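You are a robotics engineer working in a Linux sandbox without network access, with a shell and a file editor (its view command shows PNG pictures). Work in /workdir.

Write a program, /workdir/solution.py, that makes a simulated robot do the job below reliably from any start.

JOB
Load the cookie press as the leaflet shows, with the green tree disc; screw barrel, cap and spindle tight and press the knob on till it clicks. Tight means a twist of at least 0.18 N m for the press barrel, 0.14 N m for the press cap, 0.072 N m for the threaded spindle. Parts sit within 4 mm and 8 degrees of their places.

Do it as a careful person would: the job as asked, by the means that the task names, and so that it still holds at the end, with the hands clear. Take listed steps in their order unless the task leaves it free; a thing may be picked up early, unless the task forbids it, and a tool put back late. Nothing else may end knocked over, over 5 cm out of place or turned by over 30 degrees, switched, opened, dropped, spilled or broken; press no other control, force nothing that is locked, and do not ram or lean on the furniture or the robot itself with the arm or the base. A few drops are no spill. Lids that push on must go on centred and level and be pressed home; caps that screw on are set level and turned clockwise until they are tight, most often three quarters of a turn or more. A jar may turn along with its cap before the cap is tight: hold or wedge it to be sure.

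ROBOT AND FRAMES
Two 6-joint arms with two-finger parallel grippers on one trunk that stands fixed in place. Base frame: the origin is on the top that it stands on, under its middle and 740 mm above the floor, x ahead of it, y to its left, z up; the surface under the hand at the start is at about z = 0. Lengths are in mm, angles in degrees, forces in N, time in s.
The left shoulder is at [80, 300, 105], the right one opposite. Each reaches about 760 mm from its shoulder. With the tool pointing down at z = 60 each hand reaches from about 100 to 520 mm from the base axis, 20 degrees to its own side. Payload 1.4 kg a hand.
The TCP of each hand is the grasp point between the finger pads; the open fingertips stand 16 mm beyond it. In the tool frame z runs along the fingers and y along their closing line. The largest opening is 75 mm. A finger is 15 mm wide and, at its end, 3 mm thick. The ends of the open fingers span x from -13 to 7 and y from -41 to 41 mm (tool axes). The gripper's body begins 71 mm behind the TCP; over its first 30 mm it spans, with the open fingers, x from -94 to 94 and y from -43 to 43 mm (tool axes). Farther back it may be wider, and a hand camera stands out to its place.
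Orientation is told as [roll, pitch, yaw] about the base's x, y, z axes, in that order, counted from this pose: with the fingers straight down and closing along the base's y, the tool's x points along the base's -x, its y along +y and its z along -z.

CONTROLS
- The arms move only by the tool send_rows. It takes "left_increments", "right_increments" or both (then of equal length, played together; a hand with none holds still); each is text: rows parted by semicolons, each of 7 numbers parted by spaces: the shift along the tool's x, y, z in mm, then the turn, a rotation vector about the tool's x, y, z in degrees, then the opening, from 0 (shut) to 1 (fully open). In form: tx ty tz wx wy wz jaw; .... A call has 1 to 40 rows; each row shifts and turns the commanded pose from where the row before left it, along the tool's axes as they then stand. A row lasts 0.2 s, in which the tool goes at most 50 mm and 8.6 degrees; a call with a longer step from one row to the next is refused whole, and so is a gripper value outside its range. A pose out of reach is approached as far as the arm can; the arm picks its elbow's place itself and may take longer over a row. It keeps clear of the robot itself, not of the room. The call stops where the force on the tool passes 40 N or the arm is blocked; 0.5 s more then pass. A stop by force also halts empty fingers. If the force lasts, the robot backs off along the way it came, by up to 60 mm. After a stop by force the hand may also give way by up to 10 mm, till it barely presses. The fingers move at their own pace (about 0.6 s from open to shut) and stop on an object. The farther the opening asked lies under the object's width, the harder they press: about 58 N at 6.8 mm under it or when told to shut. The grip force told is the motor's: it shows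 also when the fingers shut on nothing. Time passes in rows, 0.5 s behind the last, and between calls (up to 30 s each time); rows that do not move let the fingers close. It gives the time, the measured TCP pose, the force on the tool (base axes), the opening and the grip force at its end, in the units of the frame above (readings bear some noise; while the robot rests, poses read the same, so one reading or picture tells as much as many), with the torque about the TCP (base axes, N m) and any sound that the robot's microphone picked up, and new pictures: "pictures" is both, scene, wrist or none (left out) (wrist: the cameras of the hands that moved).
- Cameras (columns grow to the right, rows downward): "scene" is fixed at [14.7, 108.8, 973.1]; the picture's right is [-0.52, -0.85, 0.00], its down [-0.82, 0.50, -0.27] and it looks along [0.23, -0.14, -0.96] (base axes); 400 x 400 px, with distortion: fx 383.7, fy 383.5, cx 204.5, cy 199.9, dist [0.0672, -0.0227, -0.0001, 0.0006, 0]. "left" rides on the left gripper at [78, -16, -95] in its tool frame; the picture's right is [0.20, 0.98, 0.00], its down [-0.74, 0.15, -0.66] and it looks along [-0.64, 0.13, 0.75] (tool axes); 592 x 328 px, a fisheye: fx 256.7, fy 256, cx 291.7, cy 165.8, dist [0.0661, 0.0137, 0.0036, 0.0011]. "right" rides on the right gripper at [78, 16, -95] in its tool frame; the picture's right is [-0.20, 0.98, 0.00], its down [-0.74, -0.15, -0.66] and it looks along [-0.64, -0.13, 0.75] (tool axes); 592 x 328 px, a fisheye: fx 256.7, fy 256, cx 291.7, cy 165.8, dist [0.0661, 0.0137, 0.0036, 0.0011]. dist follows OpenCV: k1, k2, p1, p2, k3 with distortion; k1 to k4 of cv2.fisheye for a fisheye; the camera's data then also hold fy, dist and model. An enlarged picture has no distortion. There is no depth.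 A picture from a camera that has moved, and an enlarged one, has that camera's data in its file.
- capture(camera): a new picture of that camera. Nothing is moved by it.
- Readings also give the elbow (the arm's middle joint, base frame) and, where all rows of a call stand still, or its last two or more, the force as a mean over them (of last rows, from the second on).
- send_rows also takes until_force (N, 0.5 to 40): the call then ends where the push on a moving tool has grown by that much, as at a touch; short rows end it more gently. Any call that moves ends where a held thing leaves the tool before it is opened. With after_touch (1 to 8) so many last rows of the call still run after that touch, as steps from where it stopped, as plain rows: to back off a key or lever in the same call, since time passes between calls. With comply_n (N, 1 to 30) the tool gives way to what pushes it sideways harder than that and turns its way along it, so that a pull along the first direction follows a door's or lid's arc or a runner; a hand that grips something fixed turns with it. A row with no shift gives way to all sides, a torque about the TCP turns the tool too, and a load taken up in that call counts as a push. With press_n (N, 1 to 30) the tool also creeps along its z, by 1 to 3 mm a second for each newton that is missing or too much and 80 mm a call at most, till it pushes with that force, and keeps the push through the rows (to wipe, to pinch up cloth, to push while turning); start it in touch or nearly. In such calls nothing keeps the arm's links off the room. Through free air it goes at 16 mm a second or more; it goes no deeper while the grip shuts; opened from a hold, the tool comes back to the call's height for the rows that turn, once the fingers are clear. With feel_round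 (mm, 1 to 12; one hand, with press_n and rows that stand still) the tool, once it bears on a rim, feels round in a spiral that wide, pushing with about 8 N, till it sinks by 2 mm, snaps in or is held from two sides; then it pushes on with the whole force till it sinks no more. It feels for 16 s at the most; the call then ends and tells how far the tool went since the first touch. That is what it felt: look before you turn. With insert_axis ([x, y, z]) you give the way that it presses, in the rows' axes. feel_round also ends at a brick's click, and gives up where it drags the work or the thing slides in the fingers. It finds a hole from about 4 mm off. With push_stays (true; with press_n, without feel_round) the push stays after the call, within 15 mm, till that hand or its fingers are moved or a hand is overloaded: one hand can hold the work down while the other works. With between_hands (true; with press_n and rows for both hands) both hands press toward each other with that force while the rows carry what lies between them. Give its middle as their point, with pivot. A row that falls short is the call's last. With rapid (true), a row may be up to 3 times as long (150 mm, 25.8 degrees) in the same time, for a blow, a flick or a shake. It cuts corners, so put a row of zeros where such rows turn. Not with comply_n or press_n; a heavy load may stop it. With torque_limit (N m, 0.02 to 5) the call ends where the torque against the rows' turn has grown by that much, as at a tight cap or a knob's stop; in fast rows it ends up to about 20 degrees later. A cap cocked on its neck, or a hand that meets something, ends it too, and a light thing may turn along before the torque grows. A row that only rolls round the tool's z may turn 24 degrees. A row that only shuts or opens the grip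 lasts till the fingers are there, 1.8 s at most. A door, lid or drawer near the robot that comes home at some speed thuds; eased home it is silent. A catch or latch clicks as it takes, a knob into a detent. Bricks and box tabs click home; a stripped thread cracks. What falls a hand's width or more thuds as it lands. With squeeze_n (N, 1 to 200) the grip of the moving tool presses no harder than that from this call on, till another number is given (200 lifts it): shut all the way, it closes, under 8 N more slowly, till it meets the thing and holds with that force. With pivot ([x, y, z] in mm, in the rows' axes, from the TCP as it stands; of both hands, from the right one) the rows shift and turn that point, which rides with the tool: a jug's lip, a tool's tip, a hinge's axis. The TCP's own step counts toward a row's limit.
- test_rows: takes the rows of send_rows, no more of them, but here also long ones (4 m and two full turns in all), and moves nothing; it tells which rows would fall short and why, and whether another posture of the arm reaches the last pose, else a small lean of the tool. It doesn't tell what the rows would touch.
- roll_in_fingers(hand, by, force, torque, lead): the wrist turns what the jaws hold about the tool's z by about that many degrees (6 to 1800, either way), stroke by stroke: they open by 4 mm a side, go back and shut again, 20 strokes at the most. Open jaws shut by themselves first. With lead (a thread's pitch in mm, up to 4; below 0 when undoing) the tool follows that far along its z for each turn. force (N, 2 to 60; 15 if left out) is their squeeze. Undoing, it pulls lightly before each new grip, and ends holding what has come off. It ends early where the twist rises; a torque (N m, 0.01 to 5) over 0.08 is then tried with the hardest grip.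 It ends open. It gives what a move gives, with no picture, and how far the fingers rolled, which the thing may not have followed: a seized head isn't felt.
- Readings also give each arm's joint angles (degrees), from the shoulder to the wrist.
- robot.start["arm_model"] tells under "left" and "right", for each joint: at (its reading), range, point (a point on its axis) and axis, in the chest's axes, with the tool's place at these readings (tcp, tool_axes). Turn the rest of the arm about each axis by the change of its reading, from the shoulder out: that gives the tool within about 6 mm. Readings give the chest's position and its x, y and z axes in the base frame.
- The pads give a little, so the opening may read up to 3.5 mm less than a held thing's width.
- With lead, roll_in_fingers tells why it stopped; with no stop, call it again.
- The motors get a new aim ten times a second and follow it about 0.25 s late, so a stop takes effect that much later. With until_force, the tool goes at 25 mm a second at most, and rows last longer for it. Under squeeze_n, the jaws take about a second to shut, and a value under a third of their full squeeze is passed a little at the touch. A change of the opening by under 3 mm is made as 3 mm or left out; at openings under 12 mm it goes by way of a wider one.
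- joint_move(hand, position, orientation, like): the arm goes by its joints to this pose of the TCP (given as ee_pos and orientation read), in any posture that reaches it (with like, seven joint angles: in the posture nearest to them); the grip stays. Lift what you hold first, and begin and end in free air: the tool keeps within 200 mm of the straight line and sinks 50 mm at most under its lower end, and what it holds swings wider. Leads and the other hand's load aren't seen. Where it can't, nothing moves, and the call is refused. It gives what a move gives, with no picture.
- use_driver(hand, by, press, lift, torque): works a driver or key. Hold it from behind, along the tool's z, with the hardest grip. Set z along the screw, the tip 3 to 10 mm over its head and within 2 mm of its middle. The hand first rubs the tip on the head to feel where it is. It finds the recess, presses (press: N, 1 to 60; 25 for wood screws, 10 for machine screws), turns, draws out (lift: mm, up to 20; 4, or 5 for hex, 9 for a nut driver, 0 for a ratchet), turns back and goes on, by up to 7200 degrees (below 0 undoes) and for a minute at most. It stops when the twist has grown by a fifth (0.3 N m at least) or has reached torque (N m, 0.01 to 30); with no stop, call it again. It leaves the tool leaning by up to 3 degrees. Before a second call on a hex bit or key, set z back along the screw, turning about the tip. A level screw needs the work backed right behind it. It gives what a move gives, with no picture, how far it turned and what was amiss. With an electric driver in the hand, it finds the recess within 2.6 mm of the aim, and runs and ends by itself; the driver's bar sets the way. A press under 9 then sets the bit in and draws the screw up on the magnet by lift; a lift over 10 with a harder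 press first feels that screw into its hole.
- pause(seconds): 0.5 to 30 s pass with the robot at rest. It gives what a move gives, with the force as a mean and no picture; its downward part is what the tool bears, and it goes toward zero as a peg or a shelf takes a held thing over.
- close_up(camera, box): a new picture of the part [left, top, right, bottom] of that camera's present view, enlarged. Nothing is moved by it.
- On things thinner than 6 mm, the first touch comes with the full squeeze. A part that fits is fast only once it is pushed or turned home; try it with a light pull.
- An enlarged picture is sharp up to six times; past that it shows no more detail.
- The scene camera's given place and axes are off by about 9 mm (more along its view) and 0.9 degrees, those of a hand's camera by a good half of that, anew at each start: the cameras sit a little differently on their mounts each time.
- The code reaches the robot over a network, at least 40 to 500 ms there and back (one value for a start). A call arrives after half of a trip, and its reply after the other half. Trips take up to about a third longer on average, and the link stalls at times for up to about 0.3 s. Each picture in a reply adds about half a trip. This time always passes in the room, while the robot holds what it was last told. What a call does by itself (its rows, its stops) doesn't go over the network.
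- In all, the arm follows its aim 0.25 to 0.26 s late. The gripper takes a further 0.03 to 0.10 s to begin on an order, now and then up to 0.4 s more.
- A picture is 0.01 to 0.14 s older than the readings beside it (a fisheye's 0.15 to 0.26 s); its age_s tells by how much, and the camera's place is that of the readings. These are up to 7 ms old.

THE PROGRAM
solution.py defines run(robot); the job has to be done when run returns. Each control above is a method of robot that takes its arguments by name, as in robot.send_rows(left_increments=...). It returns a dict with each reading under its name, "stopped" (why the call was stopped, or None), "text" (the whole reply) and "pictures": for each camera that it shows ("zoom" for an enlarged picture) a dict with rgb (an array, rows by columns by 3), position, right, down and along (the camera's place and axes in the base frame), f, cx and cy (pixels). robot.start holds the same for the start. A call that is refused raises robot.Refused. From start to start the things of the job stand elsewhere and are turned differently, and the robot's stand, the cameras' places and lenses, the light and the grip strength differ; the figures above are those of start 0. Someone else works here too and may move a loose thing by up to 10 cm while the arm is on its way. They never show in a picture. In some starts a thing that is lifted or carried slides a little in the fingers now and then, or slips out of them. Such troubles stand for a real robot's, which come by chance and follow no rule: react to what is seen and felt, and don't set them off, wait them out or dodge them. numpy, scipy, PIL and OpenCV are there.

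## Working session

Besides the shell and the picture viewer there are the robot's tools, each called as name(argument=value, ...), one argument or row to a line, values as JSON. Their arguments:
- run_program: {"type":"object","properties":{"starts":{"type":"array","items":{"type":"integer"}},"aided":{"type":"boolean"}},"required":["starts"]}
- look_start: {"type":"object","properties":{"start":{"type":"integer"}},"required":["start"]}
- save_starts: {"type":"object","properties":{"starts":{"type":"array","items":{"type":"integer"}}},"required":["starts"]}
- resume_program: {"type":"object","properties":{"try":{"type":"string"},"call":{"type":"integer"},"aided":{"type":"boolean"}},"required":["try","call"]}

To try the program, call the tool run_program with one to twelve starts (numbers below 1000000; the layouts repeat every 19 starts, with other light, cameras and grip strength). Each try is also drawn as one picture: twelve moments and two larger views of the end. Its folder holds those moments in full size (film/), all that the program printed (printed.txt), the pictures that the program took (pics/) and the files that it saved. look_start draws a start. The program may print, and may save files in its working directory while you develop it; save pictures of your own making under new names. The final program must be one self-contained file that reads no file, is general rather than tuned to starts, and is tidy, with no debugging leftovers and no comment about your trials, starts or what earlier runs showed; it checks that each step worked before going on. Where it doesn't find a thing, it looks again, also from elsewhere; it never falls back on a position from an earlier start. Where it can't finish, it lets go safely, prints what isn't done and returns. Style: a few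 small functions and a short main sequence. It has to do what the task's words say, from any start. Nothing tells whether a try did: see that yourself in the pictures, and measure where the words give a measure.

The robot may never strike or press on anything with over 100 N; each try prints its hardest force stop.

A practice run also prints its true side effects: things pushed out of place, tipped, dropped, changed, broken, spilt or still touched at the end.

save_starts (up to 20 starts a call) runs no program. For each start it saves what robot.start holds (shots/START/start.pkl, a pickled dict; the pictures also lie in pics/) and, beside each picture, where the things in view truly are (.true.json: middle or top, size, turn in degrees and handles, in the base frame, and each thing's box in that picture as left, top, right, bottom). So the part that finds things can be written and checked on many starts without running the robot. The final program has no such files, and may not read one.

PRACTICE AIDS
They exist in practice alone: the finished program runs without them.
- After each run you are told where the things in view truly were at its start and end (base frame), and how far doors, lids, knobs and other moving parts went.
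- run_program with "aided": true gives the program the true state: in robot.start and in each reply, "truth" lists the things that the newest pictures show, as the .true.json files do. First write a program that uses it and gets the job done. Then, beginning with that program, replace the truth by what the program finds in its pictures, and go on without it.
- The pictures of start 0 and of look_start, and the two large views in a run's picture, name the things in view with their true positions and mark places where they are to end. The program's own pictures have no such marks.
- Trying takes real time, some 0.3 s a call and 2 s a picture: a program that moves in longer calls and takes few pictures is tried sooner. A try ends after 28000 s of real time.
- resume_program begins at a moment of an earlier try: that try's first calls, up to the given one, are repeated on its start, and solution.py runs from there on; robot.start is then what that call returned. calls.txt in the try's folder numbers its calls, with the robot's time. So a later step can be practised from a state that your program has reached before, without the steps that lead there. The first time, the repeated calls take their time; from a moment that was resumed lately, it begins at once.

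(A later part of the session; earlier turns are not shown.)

```bash
cd /workdir; cat src/p_hands.py src/d_arm.py
```

```text
# ---------------------------------------------------------------- taking

# The height on the part that meets this spot of the tool, the tool's pitches against the part's
# axis (the best first), and the squeeze in N.
Grip = namedtuple("Grip", "height spot pitches squeeze")
GRIPS = {
    "disc": Grip(1.2, (2, 0, 12), (12, 20, 4, 28, -8), 25),
    "barrel": Grip(72, (-2, 0, 2), (55, 63, 45, -55, -65, -45, 70), 200),
    "dough": Grip(70, (0, 0, 8), (20, 28, 12, 36, 45, 55, 65, -55, 75, -65), 4),
    "piston": Grip(19.5, (2, 0, 12.5), (12, 20, 28, 4, -8, -20), 200),
    "cap": Grip(8, (1, 0, 10), (12, 20, 28, 4, -8, -20), 200),
    "spindle": Grip(89, (-1, 0, 4), (30, 25, 36, 45, 55, 65, -55, -65), 200),
    "knob": Grip(9, (1, 0, 10), (28, 22, 35, -28, -36, -45), 200),
}
CROSSWISE = (80, -80, 65, -65, 95, -95, 55, -55, 110, -110)       # pitches for a part that is only laid aside
LONG, EITHER_WAY_UP = ("barrel", "dough", "spindle"), ("disc", "dough")
STANDOFF = 48       # how far behind a grip the hand stops to look

Stance = namedtuple("Stance", "score arm tool")     # the tool's pose in the part's frame


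def holding(grip, pitch):
    """The frame of a part in that of the tool which grips it."""
    return pose(grip.spot) @ np.linalg.inv(pose(grip.height * UP, facing(0, pitch)))


def girth(part, height):
    radii = np.arange(0, 40, 0.25)
    return 2 * radii[part.gap(carry(part.frame, np.outer(radii, X) + height * UP)) <= 0].max()


def ground(part):
    return min(outline([part])[:, 2].min(), BOARD + 5)


def lowest(part):
    """How low in the press the hand takes a part's foot, roughly."""
    return max(PLACES[part.name].rest, PLACES[part.name].rim + 12 - GRIPS[part.name].height)


def room_at_press(arm, part, hold, width):
    """For each yaw, how well the arm can stand over the press and put a part in."""
    table = arm.table
    low, high = (arm.ease(spun(table.seat(level), YAWS) @ np.linalg.inv(hold), width, [part, *table.press], 0)
                 for level in (lowest(part), PLACES[part.name].rim + 20))
    return np.minimum(low, high + 2)


def stance(arms, part, aside):
    """The best arm and grip to take a part with and, unless it is only laid aside, to put it in."""
    grip, turns, best = GRIPS[part.name], spun(np.eye(4), YAWS), Stance(0, None, None)
    width = girth(part, grip.height) + 9
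    if part.name in EITHER_WAY_UP or (aside and part.name == "barrel"):
        turns = np.r_[turns, turns @ part.end_for_end]
    near_first = sorted(arms, key=lambda arm: -arm.side * part.middle[1])
    for (rank, pitch), arm in itertools.product(enumerate(CROSSWISE if aside else grip.pitches), near_first):
        hold = holding(grip, pitch)
        tools = part.frame @ turns @ np.linalg.inv(hold)
        tools = tools[tools[:, 2, 2] < -0.3]
        if len(tools) and best.score < 15 - 0.5 * rank:
            score = np.minimum(arm.ease(tools, width, [part], ground(part)),
                               arm.ease(backed(tools, STANDOFF), OPEN, [], ground(part)) + 3)
            worth = min(score.max(), 16) - 0.5 * rank
            if worth > best.score and not aside:
                worth = min(worth, room_at_press(arm, part, hold, width).max() - 0.5 * rank)
            if worth > best.score:
                tool = tools[np.argmax(score - effort(arm, tools))]
                best = Stance(worth, arm, np.linalg.inv(part.frame) @ tool)
    return best


def approach(arms, part, aside):
    """Brings a hand right behind its grip on a part, and finds the part exactly from there."""
    for _ in range(3):
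        _, arm, tool = stance(arms, part, aside)
        if arm is None:
            raise Trouble(f"there is no room to grip the {part.name} as it lies")
        foot, axis = part.at(0), part.axis
        go(arms, arm, backed(part.frame @ tool, STANDOFF))
        find_exactly(arm, part)
        if norm(part.at(0) - foot) < 9 and angle(part.axis, axis) < 6:
            break
    return arm, part.frame @ tool


def measure_load(arm, views):
    """Finds how the load sits in the fingers, between which it may have slid or swung."""
    part, start, pivot = arm.load, arm.load.frame, arm.tool @ pose(GRIPS[arm.load.name].spot)
    for swung in (0, 20, -20, 40, -40):
        part.frame = swing(pivot[:3, 3], swung * pivot[:3, 1]) @ start
        if sight([part], views, (2, 0.5, 2), (0.7, 3, 0.7), pivot, arm.table.around(part)):
            arm.hold = np.linalg.inv(arm.tool) @ part.frame
            return True
    part.frame = start
    return False


def take(arms, part, aside=False):
    """Grips a part and lifts it. Tells which arm has it."""
    grip = GRIPS[part.name]
    width = girth(part, grip.height)
    arm, tool = approach(arms, part, aside)
    rooms = [arm.ease(tool, width + spare, [part], ground(part)) for spare in (9, 16)]
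    arm.opening = width + (16 if rooms[1] > min(rooms[0], 10) - 1 else 9)
    tips = carry(tool, finger_corners(arm.opening)[:, 0].reshape(-1, 3))[:, 2].min()
    tool = lifted(tool, max(ground(part) + min(grip.height - 2.7, 2) - tips, 0))
    arm.glide(backed(tool, 28), 10)
    arm.settle(1.2)
    arm.glide(tool, 7)
    if tips > ground(part):
        arm.settle(1.2)
    arm.jaws(0, 6, squeeze_n=grip.squeeze)
    if not 0.7 * width < arm.width < width + 4:
        raise Missing(part.name)
    if part.name in EITHER_WAY_UP and part.axis @ tool[:3, 2] > 0:
        part.reverse()
    part.dent = max(1 - arm.width / width, 0) * arm.tool[:3, 1] @ part.frame[:3, :3] * (part.name == "dough")
    arm.load, arm.hold = part, np.linalg.inv(arm.tool) @ part.frame
    arm.grasp, arm.source = arm.width, part.frame
    arm.glide(lifted(arm.aim, 50))
    measure_load(arm, [arm.zoom(outline([part]), 20)])
    return arm


def let_go(arm, opening):
    if arm.load:
        arm.load.dent, arm.load = np.zeros(3), None
    arm.jaws(opening, 3)
    arm.retreat()


def set_down(arm, tool):
    """Lowers the load at a pose of the tool till it bears on the table, and lets go."""
    arm.travel(lifted(tool, 45))
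    arm.glide(lifted(tool, 12))
    arm.settle(1.5)
    for height in range(9, -13, -3):
        arm.glide(lifted(tool, height))
        if arm.tool[2, 3] > arm.aim[2, 3] + 2.5:
            break
    let_go(arm, arm.width + 12)


def lay_aside(arm):
    """Lays a long part on the bare table and square to the arm, where it can be gripped from either end."""
    part, table, pitches = arm.load, arm.table, np.arange(-70, 71)
    pitch = pitches[np.abs((facing(0, pitches) @ arm.hold[:3, 2])[:, 2]).argmin()]
    bearing, reach, side = grid(np.arange(-70, 71, 5), (260, 300, 340, 380), (-90, 90))
    spots = arm.links.points[0] * [1, 1, 0] + reach[:, None] * (turn(bearing[:, None] * UP) @ X)
    tools = pose(spots + part.radius * UP, facing(bearing + side, pitch)) @ pose(-carry(arm.hold, part.height / 2 * UP))
    off_boards = norm(spots[:, None] - [stand.at(0) for stand in table.stands]).min(-1) - BOARD_SPAN
    score = np.minimum(arm.ease(tools, OPEN, [], 0), 13) + np.minimum(table.gap(spots, [part]), 70) / 5
    set_down(arm, tools[np.argmax(score + np.minimum(off_boards, 0) / 5 - norm(spots - table.press[0].middle) / 100)])


def fetch(arms, table, part):
    """Takes a part such that it can go in foot first. One that lies badly for that is first laid aside."""
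    if part.name == "barrel" and astray(table, part, 0)[0] > 10:
        tell_ends(arms, part)
    if part.name in LONG and part.axis[2] < 0.7 and stance(arms, part, False).score < 6:
        lay_aside(take(arms, part, aside=True))
    return take(arms, part)


# ---------------------------------------------------------------- putting in

def longest_run(free):
    """The highest yaw and the span of the longest run of free yaws."""
    labels = ndimage.label(np.tile(free, 2))[0]
    run = np.flatnonzero(labels == np.bincount(labels, labels > 0).argmax()) if free.any() else np.zeros(1)
    span = min(6 * np.ptp(run), 150)
    return YAWS[0] + 6 * run.mean() + span / 2, span


def over(arm, height, yaw):
    """The tool's pose that holds its load on the press's axis."""
    return spun(arm.table.seat(height), yaw) @ np.linalg.inv(arm.hold)


class Watcher:
    """The free hand, while its camera looks at the press from the side of the hand that loads it."""

    def __init__(self, arms, holder):
        self.holder, self.table, self.part = holder, holder.table, holder.load
        self.arm = next(arm for arm in arms if arm is not holder)
        self.rim, self.drift = PLACES[self.part.name].rim, np.eye(4)       # drift: how the two arms disagree

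    def __enter__(self):
        self.arm.shun = self.holder.bulk(astray(self.table, self.part, lowest(self.part))[1])
        options = vantages([self.arm], [self.part, *self.table.press], self.scene(), UP, 60)
        best = max(options[:150], key=self.worth)
        if self.worth(best) > -15:
            self.arm.travel(best.tool)
        return self

    def __exit__(self, *_):
        park([self.arm])

    def worth(self, vantage):
        """A vantage should be free to get to, and look past the holder, best along its fingers' closing line."""
        arm, holder, share = self.arm, self.holder, np.linspace(0.1, 1, 10)[:, None]
        way = arm.clearance(arm.goal + share * (arm.joints(vantage.tool)[0] - arm.goal), arm.span).min()
        spot = self.table.press[0].at(self.rim)
        line = (vantage.tool @ arm.mount)[:3, 3] - spot
        balls = np.array([ball for ball in hand_balls(holder.width, holder.side) if ball[3] > 13])
        free = (cdist(spot + share * line, carry(holder.tool, balls[:, :3])) - balls[:, 3]).min()
        sideways = abs(unit(line[:2]) @ unit(holder.tool[:2, 1]))
        return vantage.score + 3 * min(way - 10, 0) + min(free - 30, 0) / 2 + 12 * (sideways - 1)

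    def scene(self):
        points = outline([self.part, *self.table.press])
        return points[np.abs(points[:, 2] - self.rim + 30) < 100]

    def register(self, view, parts, point, shift, tilt):
        """Places the watcher's picture such that it shows parts where the holder has them."""
        start, pivot = [part.frame for part in parts], standing(point, unit(view.eye - point))
        seen = sight(parts, [view], shift, tilt, pivot, [self.part, *self.table.press])
        self.drift = start[0] @ np.linalg.inv(parts[0].frame) @ self.drift
        for part, frame in zip(parts, start):
            part.frame = frame
        view.place(self.drift)
        return seen

    def look(self):
        """Finds the load in the fingers and the press as it stands to the load. Tells whether the press shows."""
        table, part, ring = self.table, self.part, self.table.press[0]
        views = [self.holder.zoom(np.r_[outline([part]), ring.circle(32, self.rim)])]
        if not self.arm.parked:
            side = self.arm.zoom(carry(np.linalg.inv(self.drift), self.scene()), 20)
            side.other = self.holder
            side.place(self.drift)
            if self.register(side, table.shell(part), ring.at(self.rim), 3, 0.5):
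                views.append(side)
        if not measure_load(self.holder, views):
            raise Trouble(f"the {part.name} doesn't show in the fingers")
        for side in views[1:]:
            self.register(side, [part], part.at(0), 1.5, 0.2)
        return find_press(table, views, self.rim, part)


def deepest(arm, yaw, opening):
    """How low the load can be held before it rests or the fingers near the press."""
    place = PLACES[arm.load.name]
    levels = np.arange(place.rim + 12, place.rest - 2.5, -0.5)
    balls = np.r_[hand_balls(arm.width, arm.side), hand_balls(opening, arm.side)]
    gaps = arm.table.gap(carry(over(arm, levels, yaw), balls[:, :3]), [arm.load]) - balls[:, 3]
    return levels[max(np.cumprod(gaps.min(-1) > 2.8).sum() - 1, 0)]


def line_up(arm, watcher, yaw, level):
    """Brings the load's foot to a level on the press's axis."""
    for tolerance in (-1, 0.7, 0.7, 0.9, 1.1, 1.3, np.inf):
        if not watcher.look():
            raise Missing("press")
        aside, above, lean = astray(arm.table, arm.load, level)
        if lean > 10:
            raise Trouble(f"the {arm.load.name} has swung in the fingers")
        if max(aside, abs(above) / 3, lean / 2.5) < tolerance:
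            return
        arm.glide(over(arm, level, yaw), 5)
        arm.settle(0, 1)


def insert(arm, watcher, yaw, opening):
    """Lowers the load into the press as far as the fingers can go with it."""
    part, place = arm.load, PLACES[arm.load.name]
    for _ in range(4):
        line_up(arm, watcher, yaw, max(place.rim + place.hover, deepest(arm, yaw, opening)))
        depth, above_rim, start = deepest(arm, yaw, opening), arm.aim, astray(arm.table, part, 0)[1]
        if depth > place.rim:
            return
        for level in sorted({max(depth, place.rim - 12), depth}, reverse=True):
            arm.glide(lifted(above_rim, level - start), 2 if level > place.rim - 20 else 8)
            watcher.look()
            aside, above, lean = astray(arm.table, part, max(level, place.rest))
            if aside > 8 or above + min(aside, 2) > 4.3 or lean > 8:
                break
        else:
            return
        arm.glide(above_rim, 4)
        if watcher.look() and astray(arm.table, part, place.rim)[1] < -1:      # a thread has caught after all
            arm.glide(lifted(above_rim, depth - start), 2)
            return
    raise Trouble(f"the {part.name} doesn't go in")


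def press_home(arm):
    """Pushes the load down ever harder till it has clicked."""
    for push in range(8, 34, 4):
        arm.move(rest=2, push=push)
        if arm.clicked:
            break
    arm.move(rest=3, push=np.linspace(push, 0, 5)[1:])
    if not arm.clicked:
        raise Trouble(f"the {arm.load.name} doesn't click")


def put_in(arms, arm):
    part, place = arm.load, PLACES[arm.load.name]
    opening = girth(part, GRIPS[part.name].height) + (4 if part.name == "piston" else 12)
    room = room_at_press(arm, part, arm.hold, opening)
    yaw, span = longest_run(room > min(8, room.max() - 3)) if part.name == "spindle" else (YAWS[room.argmax()], 0)
    go(arms, arm, over(arm, place.rim + 22, yaw))
    arm.clicked = False
    with Watcher(arms, arm) as watcher:
        insert(arm, watcher, yaw, opening)
    if part.name == "knob":
        press_home(arm)
    arm.load, part.dent = None, np.zeros(3)
    arm.table.add(part, place.rest)
    if part.name == "spindle":      # it stands by itself only once its thread has caught
        stroke(arm, part.frame, arm.hold, yaw, span, THREADS["spindle"]._replace(push=6), [])
    let_go(arm, opening)


# ---------------------------------------------------------------- arms

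STIFFNESS = np.array([350, 350, 350, 10, 10, 10])           # of the joints, N m a radian
FRICTION = np.array([0.07, 0.23, 0.19, 0.4, 0.48, 0.52])    # how far a moving joint trails its motor
WOBBLE = np.outer(np.repeat([*np.geomspace(2, 0.5, 12) * (-1) ** np.arange(12), 0], 2), FRICTION)
OPEN, FOREARM = 75, 45      # the widest opening, and the forearm's radius


class Arm:
    """One arm. Its poses are true ones: the joint offsets are taken off on the way to the motors."""

    def __init__(self, robot, name, table):
        self.robot, self.name, self.table, self.side = robot, name, table, 1 if name == "left" else -1
        self.links = Linkage(robot.start["arm_model"][name], np.array(robot.start["chest position"]))
        self.offsets, self.lead = np.zeros((2, 6))
        self.opening, self.parked, self.clicked = OPEN, False, False
        self.load = self.hold = None        # the held part and its frame in the tool's
        self.grasp = self.source = None     # the grip's width on it, and its frame where it was taken
        self.shun = None                    # balls round the other arm, while that is close by
        self.read(robot.start)
        self.order, self.goal, self.lens = self.reading, self.q, robot.start["pictures"][name]
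        self.mount = self.told_mount = np.linalg.inv(self.reading) @ camera_pose(self.lens)

    def read(self, reply):
        def value(key):
            return np.array(reply[f"{self.name}_{key}"])
        axes = Rotation.from_euler("xyz", value("orientation"), degrees=True).as_matrix() @ HANGING
        self.reply, self.width, self.moment = reply, float(value("grip_width")), value("moment")
        self.force = value("mean force" if f"{self.name}_mean force" in reply else "force")
        self.note(pose(value("ee_pos"), axes))

    def note(self, reading):
        self.reading, self.q = reading, self.links.inverse(reading)[0]
        self.tool = self.links.forward(self.q + self.offsets)[0]
        if self.load:
            self.load.frame = self.tool @ self.hold

    @property
    def aim(self):
        """Where the tool is meant to be."""
        return self.links.forward(self.goal + self.offsets)[0]

    @property
    def span(self):
        """The opening that the fingers need room for."""
        return max(self.width, self.opening)

    def joints(self, goals):
        """The motor angles for true poses, and their room to the joints' ends."""
        q, room = self.links.inverse(goals)
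        q = q - self.offsets
        ends = np.minimum(q - self.links.limits[:, 0], self.links.limits[:, 1] - q).min(-1)
        return q, np.where(room > -90, ends, room)

    def rows(self, postures):
        """The rows that lead through motor angles, each with the pose that it orders."""
        for order in self.links.forward(np.clip(postures, *(self.links.limits + [1, -1]).T))[0]:
            pieces = 2
            while pieces > 1:
                step = np.linalg.inv(self.order) @ order
                shift, twist = step[:3, 3], turn_of(step[:3, :3])
                pieces = int(max(norm(shift) / 45, norm(twist) / 8)) + 1
                self.order = self.order @ pose(shift / pieces, turn(twist / pieces))
                values = (*shift / pieces, *twist / pieces, self.opening / OPEN)
                yield " ".join(f"{value:.3f}" for value in values), self.order

    def send(self, postures, **options):
        """Sends motor angles as rows, and sees to it that the arm got there with its load."""
        rows, orders = zip(*self.rows(postures))
        for first in range(0, len(rows), 40):
            self.read(self.robot.send_rows(**{f"{self.name}_increments": ";".join(rows[first:first + 40])}, **options))
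            self.clicked |= "snap" in self.reply["text"] or "click" in self.reply["text"]
            short = np.linalg.inv(self.reading) @ orders[first:first + 40][-1]
            far = norm(short[:3, 3]) > 30 or norm(turn_of(short[:3, :3])) > 15
            fault = self.reply["stopped"] or (far and "out of reach" in self.reply["text"] and "out of reach")
            if fault:
                self.order, self.goal, self.lead = self.reading, self.q, np.zeros(6)
            if self.load and self.width < self.grasp - 8:
                lost, self.load = self.load, None
                raise Slipped(lost.name)
            if fault:
                raise Trouble(f"the {self.name} arm was stopped ({fault})")

    def move(self, postures=(), rest=0, push=0.0, **options):
        """Follows postures, leading each joint by what friction and a downward push take from it."""
        postures = list(postures) or [self.goal]
        postures = np.array(postures + postures[-1:] * rest)
        tool, points, axes = self.links.forward(postures + self.offsets)
        torques = np.cross(axes, tool[:, None, :3, 3] - points) @ -UP * np.reshape(push, (-1, 1)) / 1000
        orders = postures + np.degrees(torques / STIFFNESS)
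        for order, posture in zip(orders, postures):
            self.lead = np.where(np.abs(posture - self.goal) > 0.03, FRICTION * np.sign(posture - self.goal), self.lead)
            order += self.lead
            self.goal = posture
        self.send(orders, **options)

    def settle(self, tolerance, tries=2):
        """Closes in on the goal. A dying wobble leaves each joint in the middle of its friction's play."""
        for _ in range(tries):
            miss = self.goal - self.q
            if norm(self.aim[:3, 3] - self.tool[:3, 3]) < tolerance and np.abs(miss).max() < 0.6 * tolerance:
                return
            sag = miss - np.clip(miss, -np.abs(self.lead), np.abs(self.lead))
            self.order = self.links.forward(self.links.inverse(self.order)[0] - 0.7 * sag)[0]
            self.lead = np.zeros(6)
            self.send(self.goal + WOBBLE)

    def paced(self, path, pace):
        """Postures along path(0..1), no farther apart than pace mm and 6 degrees."""
        tools = self.links.forward(path(np.linspace(0, 1, 13)[:, None]))[0]
        steps = np.linalg.inv(tools[:-1]) @ tools[1:]
        rows = 12 * max(norm(steps[:, :3, 3]).max() / pace, norm(turn_of(steps[:, :3, :3])).max() / 6)
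        return path(np.linspace(0, 1, int(rows) + 2)[1:, None])

    def line(self, goal, pace):
        """Postures to a pose, straight in space."""
        start = self.aim
        shift, twist = goal[:3, 3] - start[:3, 3], turn_of(goal[:3, :3] @ start[:3, :3].T)
        return self.paced(
            lambda t: self.joints(pose(start[:3, 3] + t * shift, turn(t * twist) @ start[:3, :3]))[0], pace)

    def gap(self, points, but=()):
        """How far points keep from the things on the table and from the other arm."""
        gap = self.table.gap(points, [self.load, *but])
        if self.shun is None:
            return gap
        apart = cdist(points.reshape(-1, 3), self.shun[:, :3]) - self.shun[:, 3]
        return np.minimum(gap, apart.min(-1).reshape(gap.shape))

    def forearm(self, q):
        joints = self.links.forward(q + self.offsets)[1]
        return np.concatenate([joints[..., 2:, :], (joints[..., 2:5, :] + joints[..., 3:, :]) / 2], -2)

    def outreach(self, q):
        """How far the wrist keeps ahead of the shoulder's upright axis, over which the arm would flip."""
        _, joints, axes = self.links.forward(q)
        return np.sum((joints[..., 5, :] - joints[..., 0, :]) * np.cross(axes[..., 1, :], UP), -1) - 55

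    def bulk(self, sink):
        """Balls round the forearm and the hand but for its fingers' ends, with room for them to sink."""
        balls = hand_balls(self.span, self.side)
        balls = np.r_[np.c_[carry(self.tool, balls[:, :3]), balls[:, 3]][balls[:, 3] > 9],
                      np.pad(self.forearm(self.q), ((0, 0), (0, 1)), constant_values=FOREARM)]
        return np.concatenate([balls + [0, 0, -down, 14] for down in np.linspace(0, sink, int(sink / 30) + 2)])

    def clearance(self, q, width, but=(), ground=None):
        """How far the hand, its load and the forearm keep from everything.

        With a ground under them, the fingers' ends and the load count as needing less room.
        """
        balls = hand_balls(width, self.side)
        if self.load:
            along = np.linspace(0, self.load.height, 6)[:, None, None] * UP
            rim = turn(np.arange(0, 360, 45)[:, None] * UP) @ X * self.load.radius
            balls = np.r_[balls, np.pad(carry(self.hold, (along + rim).reshape(-1, 3)), ((0, 0), (0, 1)))]
        middles = carry(self.links.forward(q + self.offsets)[0], balls[:, :3])
        ends = (balls[:, 2] > -30) & (ground is not None)
        floor = np.where(ends, (ground or 0) - 4, self.table.floor)
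        gaps = np.minimum(self.gap(middles, but), middles[..., 2] - floor) - balls[:, 3]
        return np.min([np.where(ends, 2 * gaps + 3, gaps).min(-1), self.gap(self.forearm(q)).min(-1) - FOREARM,
                       self.outreach(q)], 0)

    def ease(self, tools, width, but=(), ground=None):
        """How well the arm can stand at each pose: the least of its room in the joints and to things."""
        q, room = self.joints(tools)
        return np.minimum(room, self.clearance(q, width, but, ground)) + 0.03 * np.minimum(room, 60)

    def route(self, goal):
        """Postures that lead to a pose round everything on the table."""
        end, room = self.joints(goal)
        if room < -2:
            raise Trouble(f"the {self.name} arm can't reach there")
        ends = np.array([self.goal, end])
        share = np.linspace(0, 1, 14)[:, None]
        at_ends = self.clearance(ends, self.span)[:, None] - 2
        spread = np.linspace(0, 1, 1500)[:, None] * [25, 25, 25, 30, 25, 25]
        vias = ends.mean(0) + spread * np.random.default_rng(0).normal(size=spread.shape)
        vias = vias[np.all((vias > self.links.limits[:, 0] + 3) & (vias < self.links.limits[:, 1] - 3), -1)]
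        for margin, batch in itertools.product((18, 8), np.array_split(vias, [1, *range(10, len(vias), 40)])):
            legs = ends[:, None] + share * (batch[:, None, None] - ends[:, None])
            need = np.minimum(margin, at_ends + (2 * margin - 6) * share.T)
            free = np.all(self.clearance(legs, self.span) > need, axis=(1, 2))
            if free.any():
                stops = [ends[0], batch[free.argmax()], ends[1]]
                return np.concatenate([self.paced(lambda t: a + t * (b - a), 30) for a, b in zip(stops, stops[1:])])
        raise Trouble(f"the {self.name} arm finds no free way")

    def travel(self, goal):
        self.parked = False
        self.move(self.route(goal), rest=2)
        self.settle(3)

    def glide(self, goal, pace=8):
        self.move(self.line(goal, pace), rest=2)

    def retreat(self):
        """Backs out along the fingers till they have room to open."""
        ways = np.arange(30, 90, 10)
        tools = pose(-np.outer(ways, self.aim[:3, 2])) @ self.aim
        self.glide(tools[np.argmax(np.minimum(self.ease(tools, OPEN), 16) - ways / 20)])
        self.opening = OPEN

    def jaws(self, opening, rest=2, **options):
        self.opening = min(opening, OPEN)
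        self.move(rest=rest, **options)

    def view(self, picture):
        self.note(camera_pose(picture) @ np.linalg.inv(self.told_mount))
        return View(self, picture)

    def zoom(self, points, margin=12):
        """An enlarged picture of the part of the view that holds these points."""
        pixels = View(self, self.lens).project(points)
        middle, half = (pixels.max(0) + pixels.min(0)) / 2, np.ptp(pixels, axis=0).max() / 2 + margin
        size = np.array(self.lens["rgb"].shape[1::-1])
        half = min(max(half, 45), size.min() / 2)
        middle = np.clip(middle, half, size - half)
        box = [int(v) for v in (*(middle - half), *(middle + half))]
        return self.view(self.robot.close_up(camera=self.name, box=box)["pictures"]["zoom"])
```

```bash
cd /workdir; cat src/a_geom.py src/a_parts.py src/b_cam.py
```

```text
"""Loads a cookie press with two arms, as its leaflet shows.

The hand cameras first calibrate the arms and survey the table. Every part is round, so its
place is found by fitting its turned outline to the edges in a picture. Lengths are in mm,
angles in degrees, poses are 4 x 4 matrices in the base frame.
"""
import itertools
from collections import namedtuple
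from functools import cached_property

import cv2
import numpy as np
from scipy import ndimage
from scipy.spatial.distance import cdist
from scipy.spatial.transform import Rotation

X, Y, UP = np.eye(3)
HANGING = np.diag([-1.0, 1.0, -1.0])    # the tool's axes with the fingers straight down
YAWS = np.arange(-180, 180, 6.0)


class Trouble(Exception):
    """A step did not work."""


class Missing(Trouble):
    """A thing is not where it was last seen."""

    def __init__(self, name):
        super().__init__(f"the {name} is not where it should be")
        self.name = name


class Slipped(Missing):
    """A thing has left the fingers."""


# ---------------------------------------------------------------- geometry

def norm(v):
    return np.linalg.norm(v, axis=-1)


def unit(v):
    return v / (norm(v)[..., None] + 1e-12)


def turn(vector):
    matrix = Rotation.from_rotvec(np.reshape(vector, (-1, 3)), degrees=True).as_matrix()
    return matrix.reshape(np.shape(vector) + (3,))


def turn_of(matrix):
    return Rotation.from_matrix(matrix.reshape(-1, 3, 3)).as_rotvec(degrees=True).reshape(matrix.shape[:-1])


def angle(a, b):
    return np.degrees(np.arctan2(norm(np.cross(a, b)), np.sum(a * b, -1)))


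def pose(point=(0, 0, 0), axes=np.eye(3)):
    point = np.asarray(point, float)
    out = np.zeros(np.broadcast_shapes(point.shape[:-1], axes.shape[:-2]) + (4, 4))
    out[..., :3, :3], out[..., :3, 3], out[..., 3, 3] = axes, point, 1
    return out


def carry(frame, points):
    """Points given in a frame, told in the frame that it stands in."""
    return points @ np.swapaxes(frame[..., :3, :3], -1, -2) + (
        frame[:3, 3] if frame.ndim == 2 else frame[..., None, :3, 3])


def swing(point, vector):
    """The motion that turns by a rotation vector about a point."""
    axes = turn(vector)
    return pose(point - axes @ point, axes)


def lifted(frame, by):
    return pose(np.multiply.outer(by, UP)) @ frame


def backed(tool, by):
    return tool @ pose(-by * UP)


def spun(frame, yaws):
    return frame @ pose(axes=turn(np.multiply.outer(yaws, UP)))


def across(axis):
    """Two directions square to an axis and to each other."""
    u = unit(np.cross(Y if abs(axis[1]) < 0.9 else UP, axis))
    return u, np.cross(axis, u)


def grid(*ranges):
    """All combinations of values, as one array for each range."""
    return np.reshape(np.meshgrid(*ranges), (len(ranges), -1))


def facing(yaw, pitch=0.0, lean=0.0):
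    """Tool axes: the fingers point down, then out by pitch and aside by lean, toward yaw."""
    outer = np.multiply.outer
    return turn(outer(yaw, UP)) @ turn(outer(lean, X)) @ turn(outer(pitch, -Y)) @ HANGING


class Linkage:
    """An arm's kinematics, for many postures at once."""
    JOINTS = [0, 1, 3, 4, 5, 6]

    def __init__(self, model, chest):
        self.home, self.limits, points, axes = (
            np.array(model[key])[self.JOINTS] for key in ("at", "range", "point", "axis"))
        self.points, self.axes = points + chest, unit(axes)
        self.tool = pose(np.add(model["tcp"], chest), turn(turn_of(np.array(model["tool_axes"]).T)))

    def forward(self, q):
        """The tool's pose, and a point on each joint's axis with its direction."""
        frame, points, axes = np.eye(4), [], []
        for j in range(6):
            frame = frame @ swing(self.points[j], (q[..., j, None] - self.home[j]) * self.axes[j])
            axes.append(frame[..., :3, :3] @ self.axes[j])
            points.append(frame[..., :3, :3] @ self.points[j] + frame[..., :3, 3])
        return frame @ self.tool, np.stack(points, -2), np.stack(axes, -2)

    def inverse(self, goal):
        """Joint angles for tool poses, and how many degrees they keep from the joints' ends."""
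        q = np.zeros(goal.shape[:-2] + (6,)) + self.home
        wrist = goal[..., :3, :] @ np.linalg.solve(self.tool, np.append(self.points[5], 1))
        out = wrist - self.points[0]
        heading = np.degrees(np.arctan2(out[..., 1], out[..., 0]))
        q[..., 0] = heading * self.axes[0, 2]
        side = turn(heading[..., None] * UP) @ Y
        roll = np.arctan2(np.sum(goal[..., :3, 0] * side, -1), np.sum(goal[..., :3, 1] * side, -1))
        q[..., 5] = -np.degrees(roll) * self.axes[5, 2]
        for _ in range(25):
            tool, points, axes = self.forward(q)
            twist = turn_of(goal[..., :3, :3] @ np.swapaxes(tool[..., :3, :3], -1, -2))
            miss = np.concatenate([goal[..., :3, 3] - tool[..., :3, 3], 3 * twist], -1)
            if norm(miss).max() < 0.01:
                break
            lever = np.radians(np.cross(axes, tool[..., None, :3, 3] - points))
            slope = np.concatenate([lever, 3 * axes], -1)
            step = np.linalg.solve(slope @ np.swapaxes(slope, -1, -2) + 0.02 * np.eye(6),
                                   slope @ miss[..., None])[..., 0]
            q = q + step * 20 / np.maximum(20, norm(step))[..., None]
        room = np.minimum(q - self.limits[:, 0], self.limits[:, 1] - q).min(-1)
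        return q, np.where(norm(miss) < 0.5, room, -90.0)


# ---------------------------------------------------------------- parts

# Half sections as (radius, height) corners, counterclockwise.
SECTIONS = {
    "ring": [(20.4, 0), (27.6, 0), (27.6, 22), (25.3, 22), (24, 20.8), (24, 10), (18.7, 10)],
    "disc": [(0, 0), (23.4, 0), (23.4, 2.4), (0, 2.4)],
    "barrel": [(21, 0), (22.6, 0), (23.4, 1.5), (22.6, 9), (22.6, 96), (23.4, 103.5), (22.6, 105), (21.8, 105),
               (21, 104.2)],
    "dough": [(0, 0), (17.3, 0), (19.3, 2), (19.3, 77), (17.3, 79), (0, 79)],
    "piston": [(0, 0), (18.9, 0), (20.35, 1.5), (20.35, 13), (9.5, 13), (9.5, 23), (6.7, 23), (5.7, 22),
               (5.7, 8), (0, 8)],
    "cap": [(24, 0), (27.7, 0), (27.7, 14), (25.6, 16), (11, 17), (11, 26), (6.6, 26), (5.4, 24.9),
            (5.4, 12), (24, 12)],
    "spindle": [(0, 0), (4.7, 0), (4.7, 82), (10.9, 82), (10.9, 96), (4, 96), (4, 107), (2.8, 108), (0, 108)],
    "knob": [(0, 0), (19, 0), (22, 3), (22, 15), (16, 21), (0, 21)],
}


# The heights of each part's foot in the finished press and where it rests when it is put in, the
# height of the rim that it has to pass, the gap over that rim at which it is lined up, and how far
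# off the vertical it is best seen in the press.
Place = namedtuple("Place", "seat rest rim hover slant")
PLACES = {
    "disc": Place(10, 10, 22, 6, 20), "barrel": Place(12.4, 17.4, 22, 5, 50), "dough": Place(12.4, 12.4, 117, 6, 20),
    "piston": Place(91.4, 91.4, 117, 7, 25), "cap": Place(106, 110.5, 117, 12, 50),
    "spindle": Place(112, 128, 132, 4, 55), "knob": Place(207.5, 209.5, 220, 6, 55),
}
INNER = ("disc", "dough", "piston")


class Part:
    """A turned body. Its frame stands at the middle of its foot, with z along its axis."""
    GRAIN, BORDER = 0.25, 4

    def __init__(self, name, section=None, frame=None):
        self.name, self.frame = name, frame
        self.level = 0.0            # the height of its foot in the press
        self.dent = np.zeros(3)     # along which of its directions a grip squashes it, and by what share
        self.section = np.array(SECTIONS[name.split()[-1]] if section is None else section, float)
        self.radius, self.height = self.section.max(0)
        self.limit = np.array([self.radius, self.height + self.BORDER]) + self.BORDER
        solid = np.zeros((self.limit / self.GRAIN).astype(int)[::-1] + 2, np.uint8)
        cv2.fillPoly(solid, [np.rint((self.section + [0, self.BORDER]) / self.GRAIN).astype(np.int32)], 1)
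        self.field = (ndimage.distance_transform_edt(1 - solid) - ndimage.distance_transform_edt(solid)) * self.GRAIN

    @property
    def axis(self):
        return self.frame[:3, 2]

    def at(self, height):
        return self.frame[:3, 3] + height * self.axis

    @property
    def middle(self):
        return self.at(self.height / 2)

    @property
    def centre(self):
        return self.frame @ pose(self.height / 2 * UP)

    @property
    def end_for_end(self):
        return pose(self.height * UP, turn(180 * X))

    def reverse(self):
        self.frame = self.frame @ self.end_for_end

    def circle(self, radius, height):
        """Points round the axis, for one radius or many."""
        return carry(self.frame, np.multiply.outer(radius, turn(YAWS[:, None] * UP) @ X) + height * UP)

    def gap(self, points):
        """How far points lie outside of the body."""
        offset = points - self.frame[:3, 3]
        height = offset @ self.axis
        radius = np.sqrt(np.abs(np.einsum("...i,...i", offset, offset) - height ** 2))
        r, h = np.minimum(radius, self.limit[0]), np.clip(height + self.BORDER, 0, self.limit[1])
        near = self.field[(h / self.GRAIN + 0.5).astype(int), (r / self.GRAIN + 0.5).astype(int)]
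        return near + np.hypot(radius - r, height + self.BORDER - h)

    def edges(self, eye, spacing):
        """Points on the creases and on the outline as seen from the eye, with the edges' directions."""
        eye = carry(np.linalg.inv(self.frame), eye)
        points, directions = [], []
        for (r, h), (r2, h2) in zip(self.section, np.roll(self.section, -1, 0)):
            around = np.linspace(0, 2 * np.pi, int(2 * np.pi * r / spacing), endpoint=False)
            out = np.c_[np.cos(around), np.sin(around), 0 * around]
            points.append(r * out + h * UP)
            directions.append(np.cross(UP, out))
            if h == h2 or r + r2 == 0:
                continue
            grazing = (r + (eye[2] - h) * (r2 - r) / (h2 - h)) / norm(eye[:2])
            share = np.linspace(0, 1, int(abs(h2 - h) / spacing) + 2)[1:-1, None]
            for side in (-1, 1) if abs(grazing) < 1 else ():
                around = np.arctan2(eye[1], eye[0]) + side * np.arccos(grazing)
                out = np.array([np.cos(around), np.sin(around), 0])
                along = (r2 - r) * out + (h2 - h) * UP
                points.append(r * out + h * UP + share * along)
                directions.append(unit(along) + 0 * share)
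        return carry(self.frame, np.concatenate(points)), np.concatenate(directions) @ self.frame[:3, :3].T

    def hides(self, points, eye):
        """Which points the body hides from the eye."""
        toward, walked = unit(eye - points), np.full(len(points), 0.5)
        hidden = np.zeros(len(points), bool)
        for _ in range(40):
            gap = self.gap(points + walked[:, None] * toward)
            hidden |= gap < -0.4
            walked = np.minimum(walked + np.maximum(0.6 * gap, 0.2 + 0.15 * walked.clip(0, 8)), norm(eye - points))
        return hidden


def standing(point, axis=UP):
    """A frame at a point, with z along an axis."""
    return pose(point, np.column_stack([*across(axis), axis]))


def outline(parts):
    return np.concatenate([part.edges(part.middle + [300, 200, 100], 6)[0] for part in parts])


# ---------------------------------------------------------------- the hand

# A finger's cuts: the tool's z, from x, to x, and the thickness.
FINGER = np.array([(15.5, 0, 7, 3), (0, -13, 7, 6), (-25, -33, 7, 13), (-45, -56, 6, 21), (-59, -84, 5, 26),
                   (-71, -86, 4, 26)])


def finger_corners(width):
    """The corners of both fingers' cuts at an opening, in the tool's frame."""
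    return np.array([[[(x, side * (width / 2 + y), z) for x in (back, front) for y in (0, thick)]
                      for z, back, front, thick in FINGER] for side in (-1, 1)])


def hand_balls(width, side):
    """Balls that cover the hand, as x, y, z and radius in the tool's frame."""
    balls = []
    for z in (14, 9, 3, -4, -12, -22, -33, -45, -57, -66):
        back, front, thick = (np.interp(-z, -FINGER[:, 0], FINGER[:, k]) for k in (1, 2, 3))
        radius = thick / 2
        for x in np.linspace(back + radius, front - radius, int((front - back) / (thick + 4)) + 2):
            balls += [(x, sign * (width / 2 + radius), z, radius) for sign in (-1, 1)]
    balls += [(x, y, -87, 17) for x in (-79, -55, -31, -7) for y in (-36, -12, 12, 36)]
    balls += [(-44, 0, z, 36) for z in (-115, -145)]
    return np.array(balls + [(22, -5 * side, -122, 14), (54, -10 * side, -115, 14), (86, -16 * side, -106, 20)])


# ---------------------------------------------------------------- the table

BOARD, POST, TALLEST = 8, 22, 120       # the heights of the boards, the discs' posts and the loose parts
BOARD_SPAN = 205                        # how far a board may reach from a stand on it


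def pillar(name, foot, radius, height):
    return Part(name, [(0, 0), (radius, 0), (radius, height), (0, height)], pose(foot))


class Table:
    """What stands where."""

    def __init__(self):
        self.parts, self.press, self.leaflet = {}, [], None      # press: the parts put together so far
        self.floor = TALLEST        # what the hands stay above
        self.top = 0.0              # the table's height under the press, as surveyed
        self.stands = [pillar("post", -999 * UP, 12, POST), pillar("holder", -999 * UP, 14, 36)]
        self.fixtures = [pillar("pole", (0, 0, 0), 25, 500), pillar("pole's foot", (0, 0, 0), 55, 25),
                         pillar("left base", (65, 300, 0), 55, 150), pillar("right base", (65, -300, 0), 55, 150)]

    def seat(self, height):
        return pose(self.press[0].at(0) + np.multiply.outer(height, UP))

    def stack(self, point, height):
        """Stands the press upright, with this height of its axis at a point."""
        for part in self.press:
            part.frame = pose(point + (part.level - height) * UP)

    def shell(self, but):
        """The parts of the press that show from outside, without one."""
        return [part for part in self.press if part.name not in INNER and part is not but]

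    def add(self, part, level):
        part.level, part.frame = level, self.seat(level)
        self.press.append(part)

    def around(self, part):
        return [thing for thing in self.things([part]) if norm(thing.middle - part.middle) < 150]

    def things(self, but=()):
        return [thing for thing in (*self.parts.values(), *self.stands, *self.fixtures) if thing not in but]

    def gap(self, points, but=()):
        """How far points keep from the things on the table."""
        gap = np.full(points.shape[:-1], 70.0)
        if self.leaflet is not None:
            frame, half = self.leaflet
            beyond = np.abs((points - frame[:3, 3]) @ frame[:3, :3]) - half
            gap = np.minimum(gap, norm(np.maximum(beyond, 0)) + np.minimum(beyond.max(-1), 0))
        for thing in self.things(but):
            near = norm(points - thing.middle) < np.hypot(thing.radius, thing.height / 2) + 70
            gap[near] = np.minimum(gap[near], thing.gap(points[near]))
        return gap


# ---------------------------------------------------------------- cameras

def camera_pose(picture):
    return pose(picture["position"], turn(turn_of(np.array([picture[key] for key in ("right", "down", "along")]).T)))


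class View:
    """A hand camera's picture with the posture that it was taken in."""

    def __init__(self, arm, picture):
        self.arm, self.q, self.width, self.rgb = arm, arm.q, arm.width, picture["rgb"]
        self.focus = np.array([picture["f"], picture.get("fy", picture["f"])])
        self.centre = np.array([picture["cx"], picture["cy"]])
        self.fisheye = picture["dist"] if picture.get("model") == "fisheye" else None
        self.grain = self.focus[0] / arm.lens["f"] / 2 if self.fisheye is None else 1.0
        self.other = None       # the other arm, if its hand is in view
        self.place()

    def place(self, drift=np.eye(4)):
        self.__dict__.pop("fingers", None)
        self.tool = drift @ self.arm.links.forward(self.q + self.arm.offsets)[0]
        self.frame = self.tool @ self.arm.mount
        self.eye = self.frame[:3, 3]

    def bend(self, off_axis):
        return np.polyval(np.append(self.fisheye[::-1], 1), off_axis ** 2)

    def project(self, points):
        local = (points - self.eye) @ self.frame[:3, :3]
        side = norm(local[..., :2]) + 1e-9
        off_axis = np.arctan2(side, local[..., 2])
        if self.fisheye is None:
            radius = np.tan(np.minimum(off_axis, 1.5))
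        else:
            radius = off_axis * self.bend(off_axis)
        return self.centre + self.focus * local[..., :2] * (radius / side)[..., None]

    def rays(self, pixels):
        """Directions of sight in the camera's own axes."""
        flat = (pixels - self.centre) / self.focus
        radius = norm(flat)[..., None]
        off_axis = np.arctan(radius)
        if self.fisheye is not None:
            for _ in range(12):
                off_axis = radius / self.bend(off_axis)
        return np.concatenate([unit(flat) * np.sin(off_axis), np.cos(off_axis)], -1)

    def inside(self, pixels, border=2):
        return np.all((pixels > border) & (pixels < np.array(self.rgb.shape[1::-1]) - 1 - border), -1)

    @cached_property
    def fingers(self):
        """The pixels that the fingers cover."""
        mask = np.zeros(self.rgb.shape[:2], np.uint8)
        fingers = list(carry(self.tool, finger_corners(self.width + 1.5)))
        if self.other:
            both = carry(self.other.tool, finger_corners(self.other.width))
            fingers.append(min(both, key=lambda cuts: norm(cuts[0, 0] - self.eye)))
        for cuts in self.project(np.array(fingers)):
            for lower, upper in zip(cuts, cuts[1:]):
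                corners = np.concatenate([lower, upper]).clip(-9000, 9000)
                cv2.fillConvexPoly(mask, cv2.convexHull(corners.astype(np.int32)), 1)
        return ndimage.distance_transform_edt(1 - mask) < 0.012 * self.focus[0] if mask.any() else mask > 0

    def clear(self, pixels):
        """Which pixels lie in the picture and beside the fingers."""
        inside = self.inside(pixels)
        columns, rows = np.moveaxis(np.where(inside[..., None], pixels + 0.5, 0).astype(int), -1, 0)
        return inside & ~self.fingers[rows, columns]

    @cached_property
    def tones(self):
        """Brightness and two hues, on scales that shade and colour cast only shift."""
        red, green, blue = np.moveaxis(np.log(self.rgb + np.float32(12)), -1, 0)
        return np.stack([(red + green + blue) / 3, 1.5 * (red - green), 1.2 * (green - blue)], -1)

    def slopes(self, blur):
        """The tones' steps to the right and downward, at a blur in pixels."""
        smooth = cv2.GaussianBlur(self.tones, (0, 0), blur) * np.float32(2.5 * blur / 8)
        return cv2.Sobel(smooth, -1, 1, 0), cv2.Sobel(smooth, -1, 0, 1)
```

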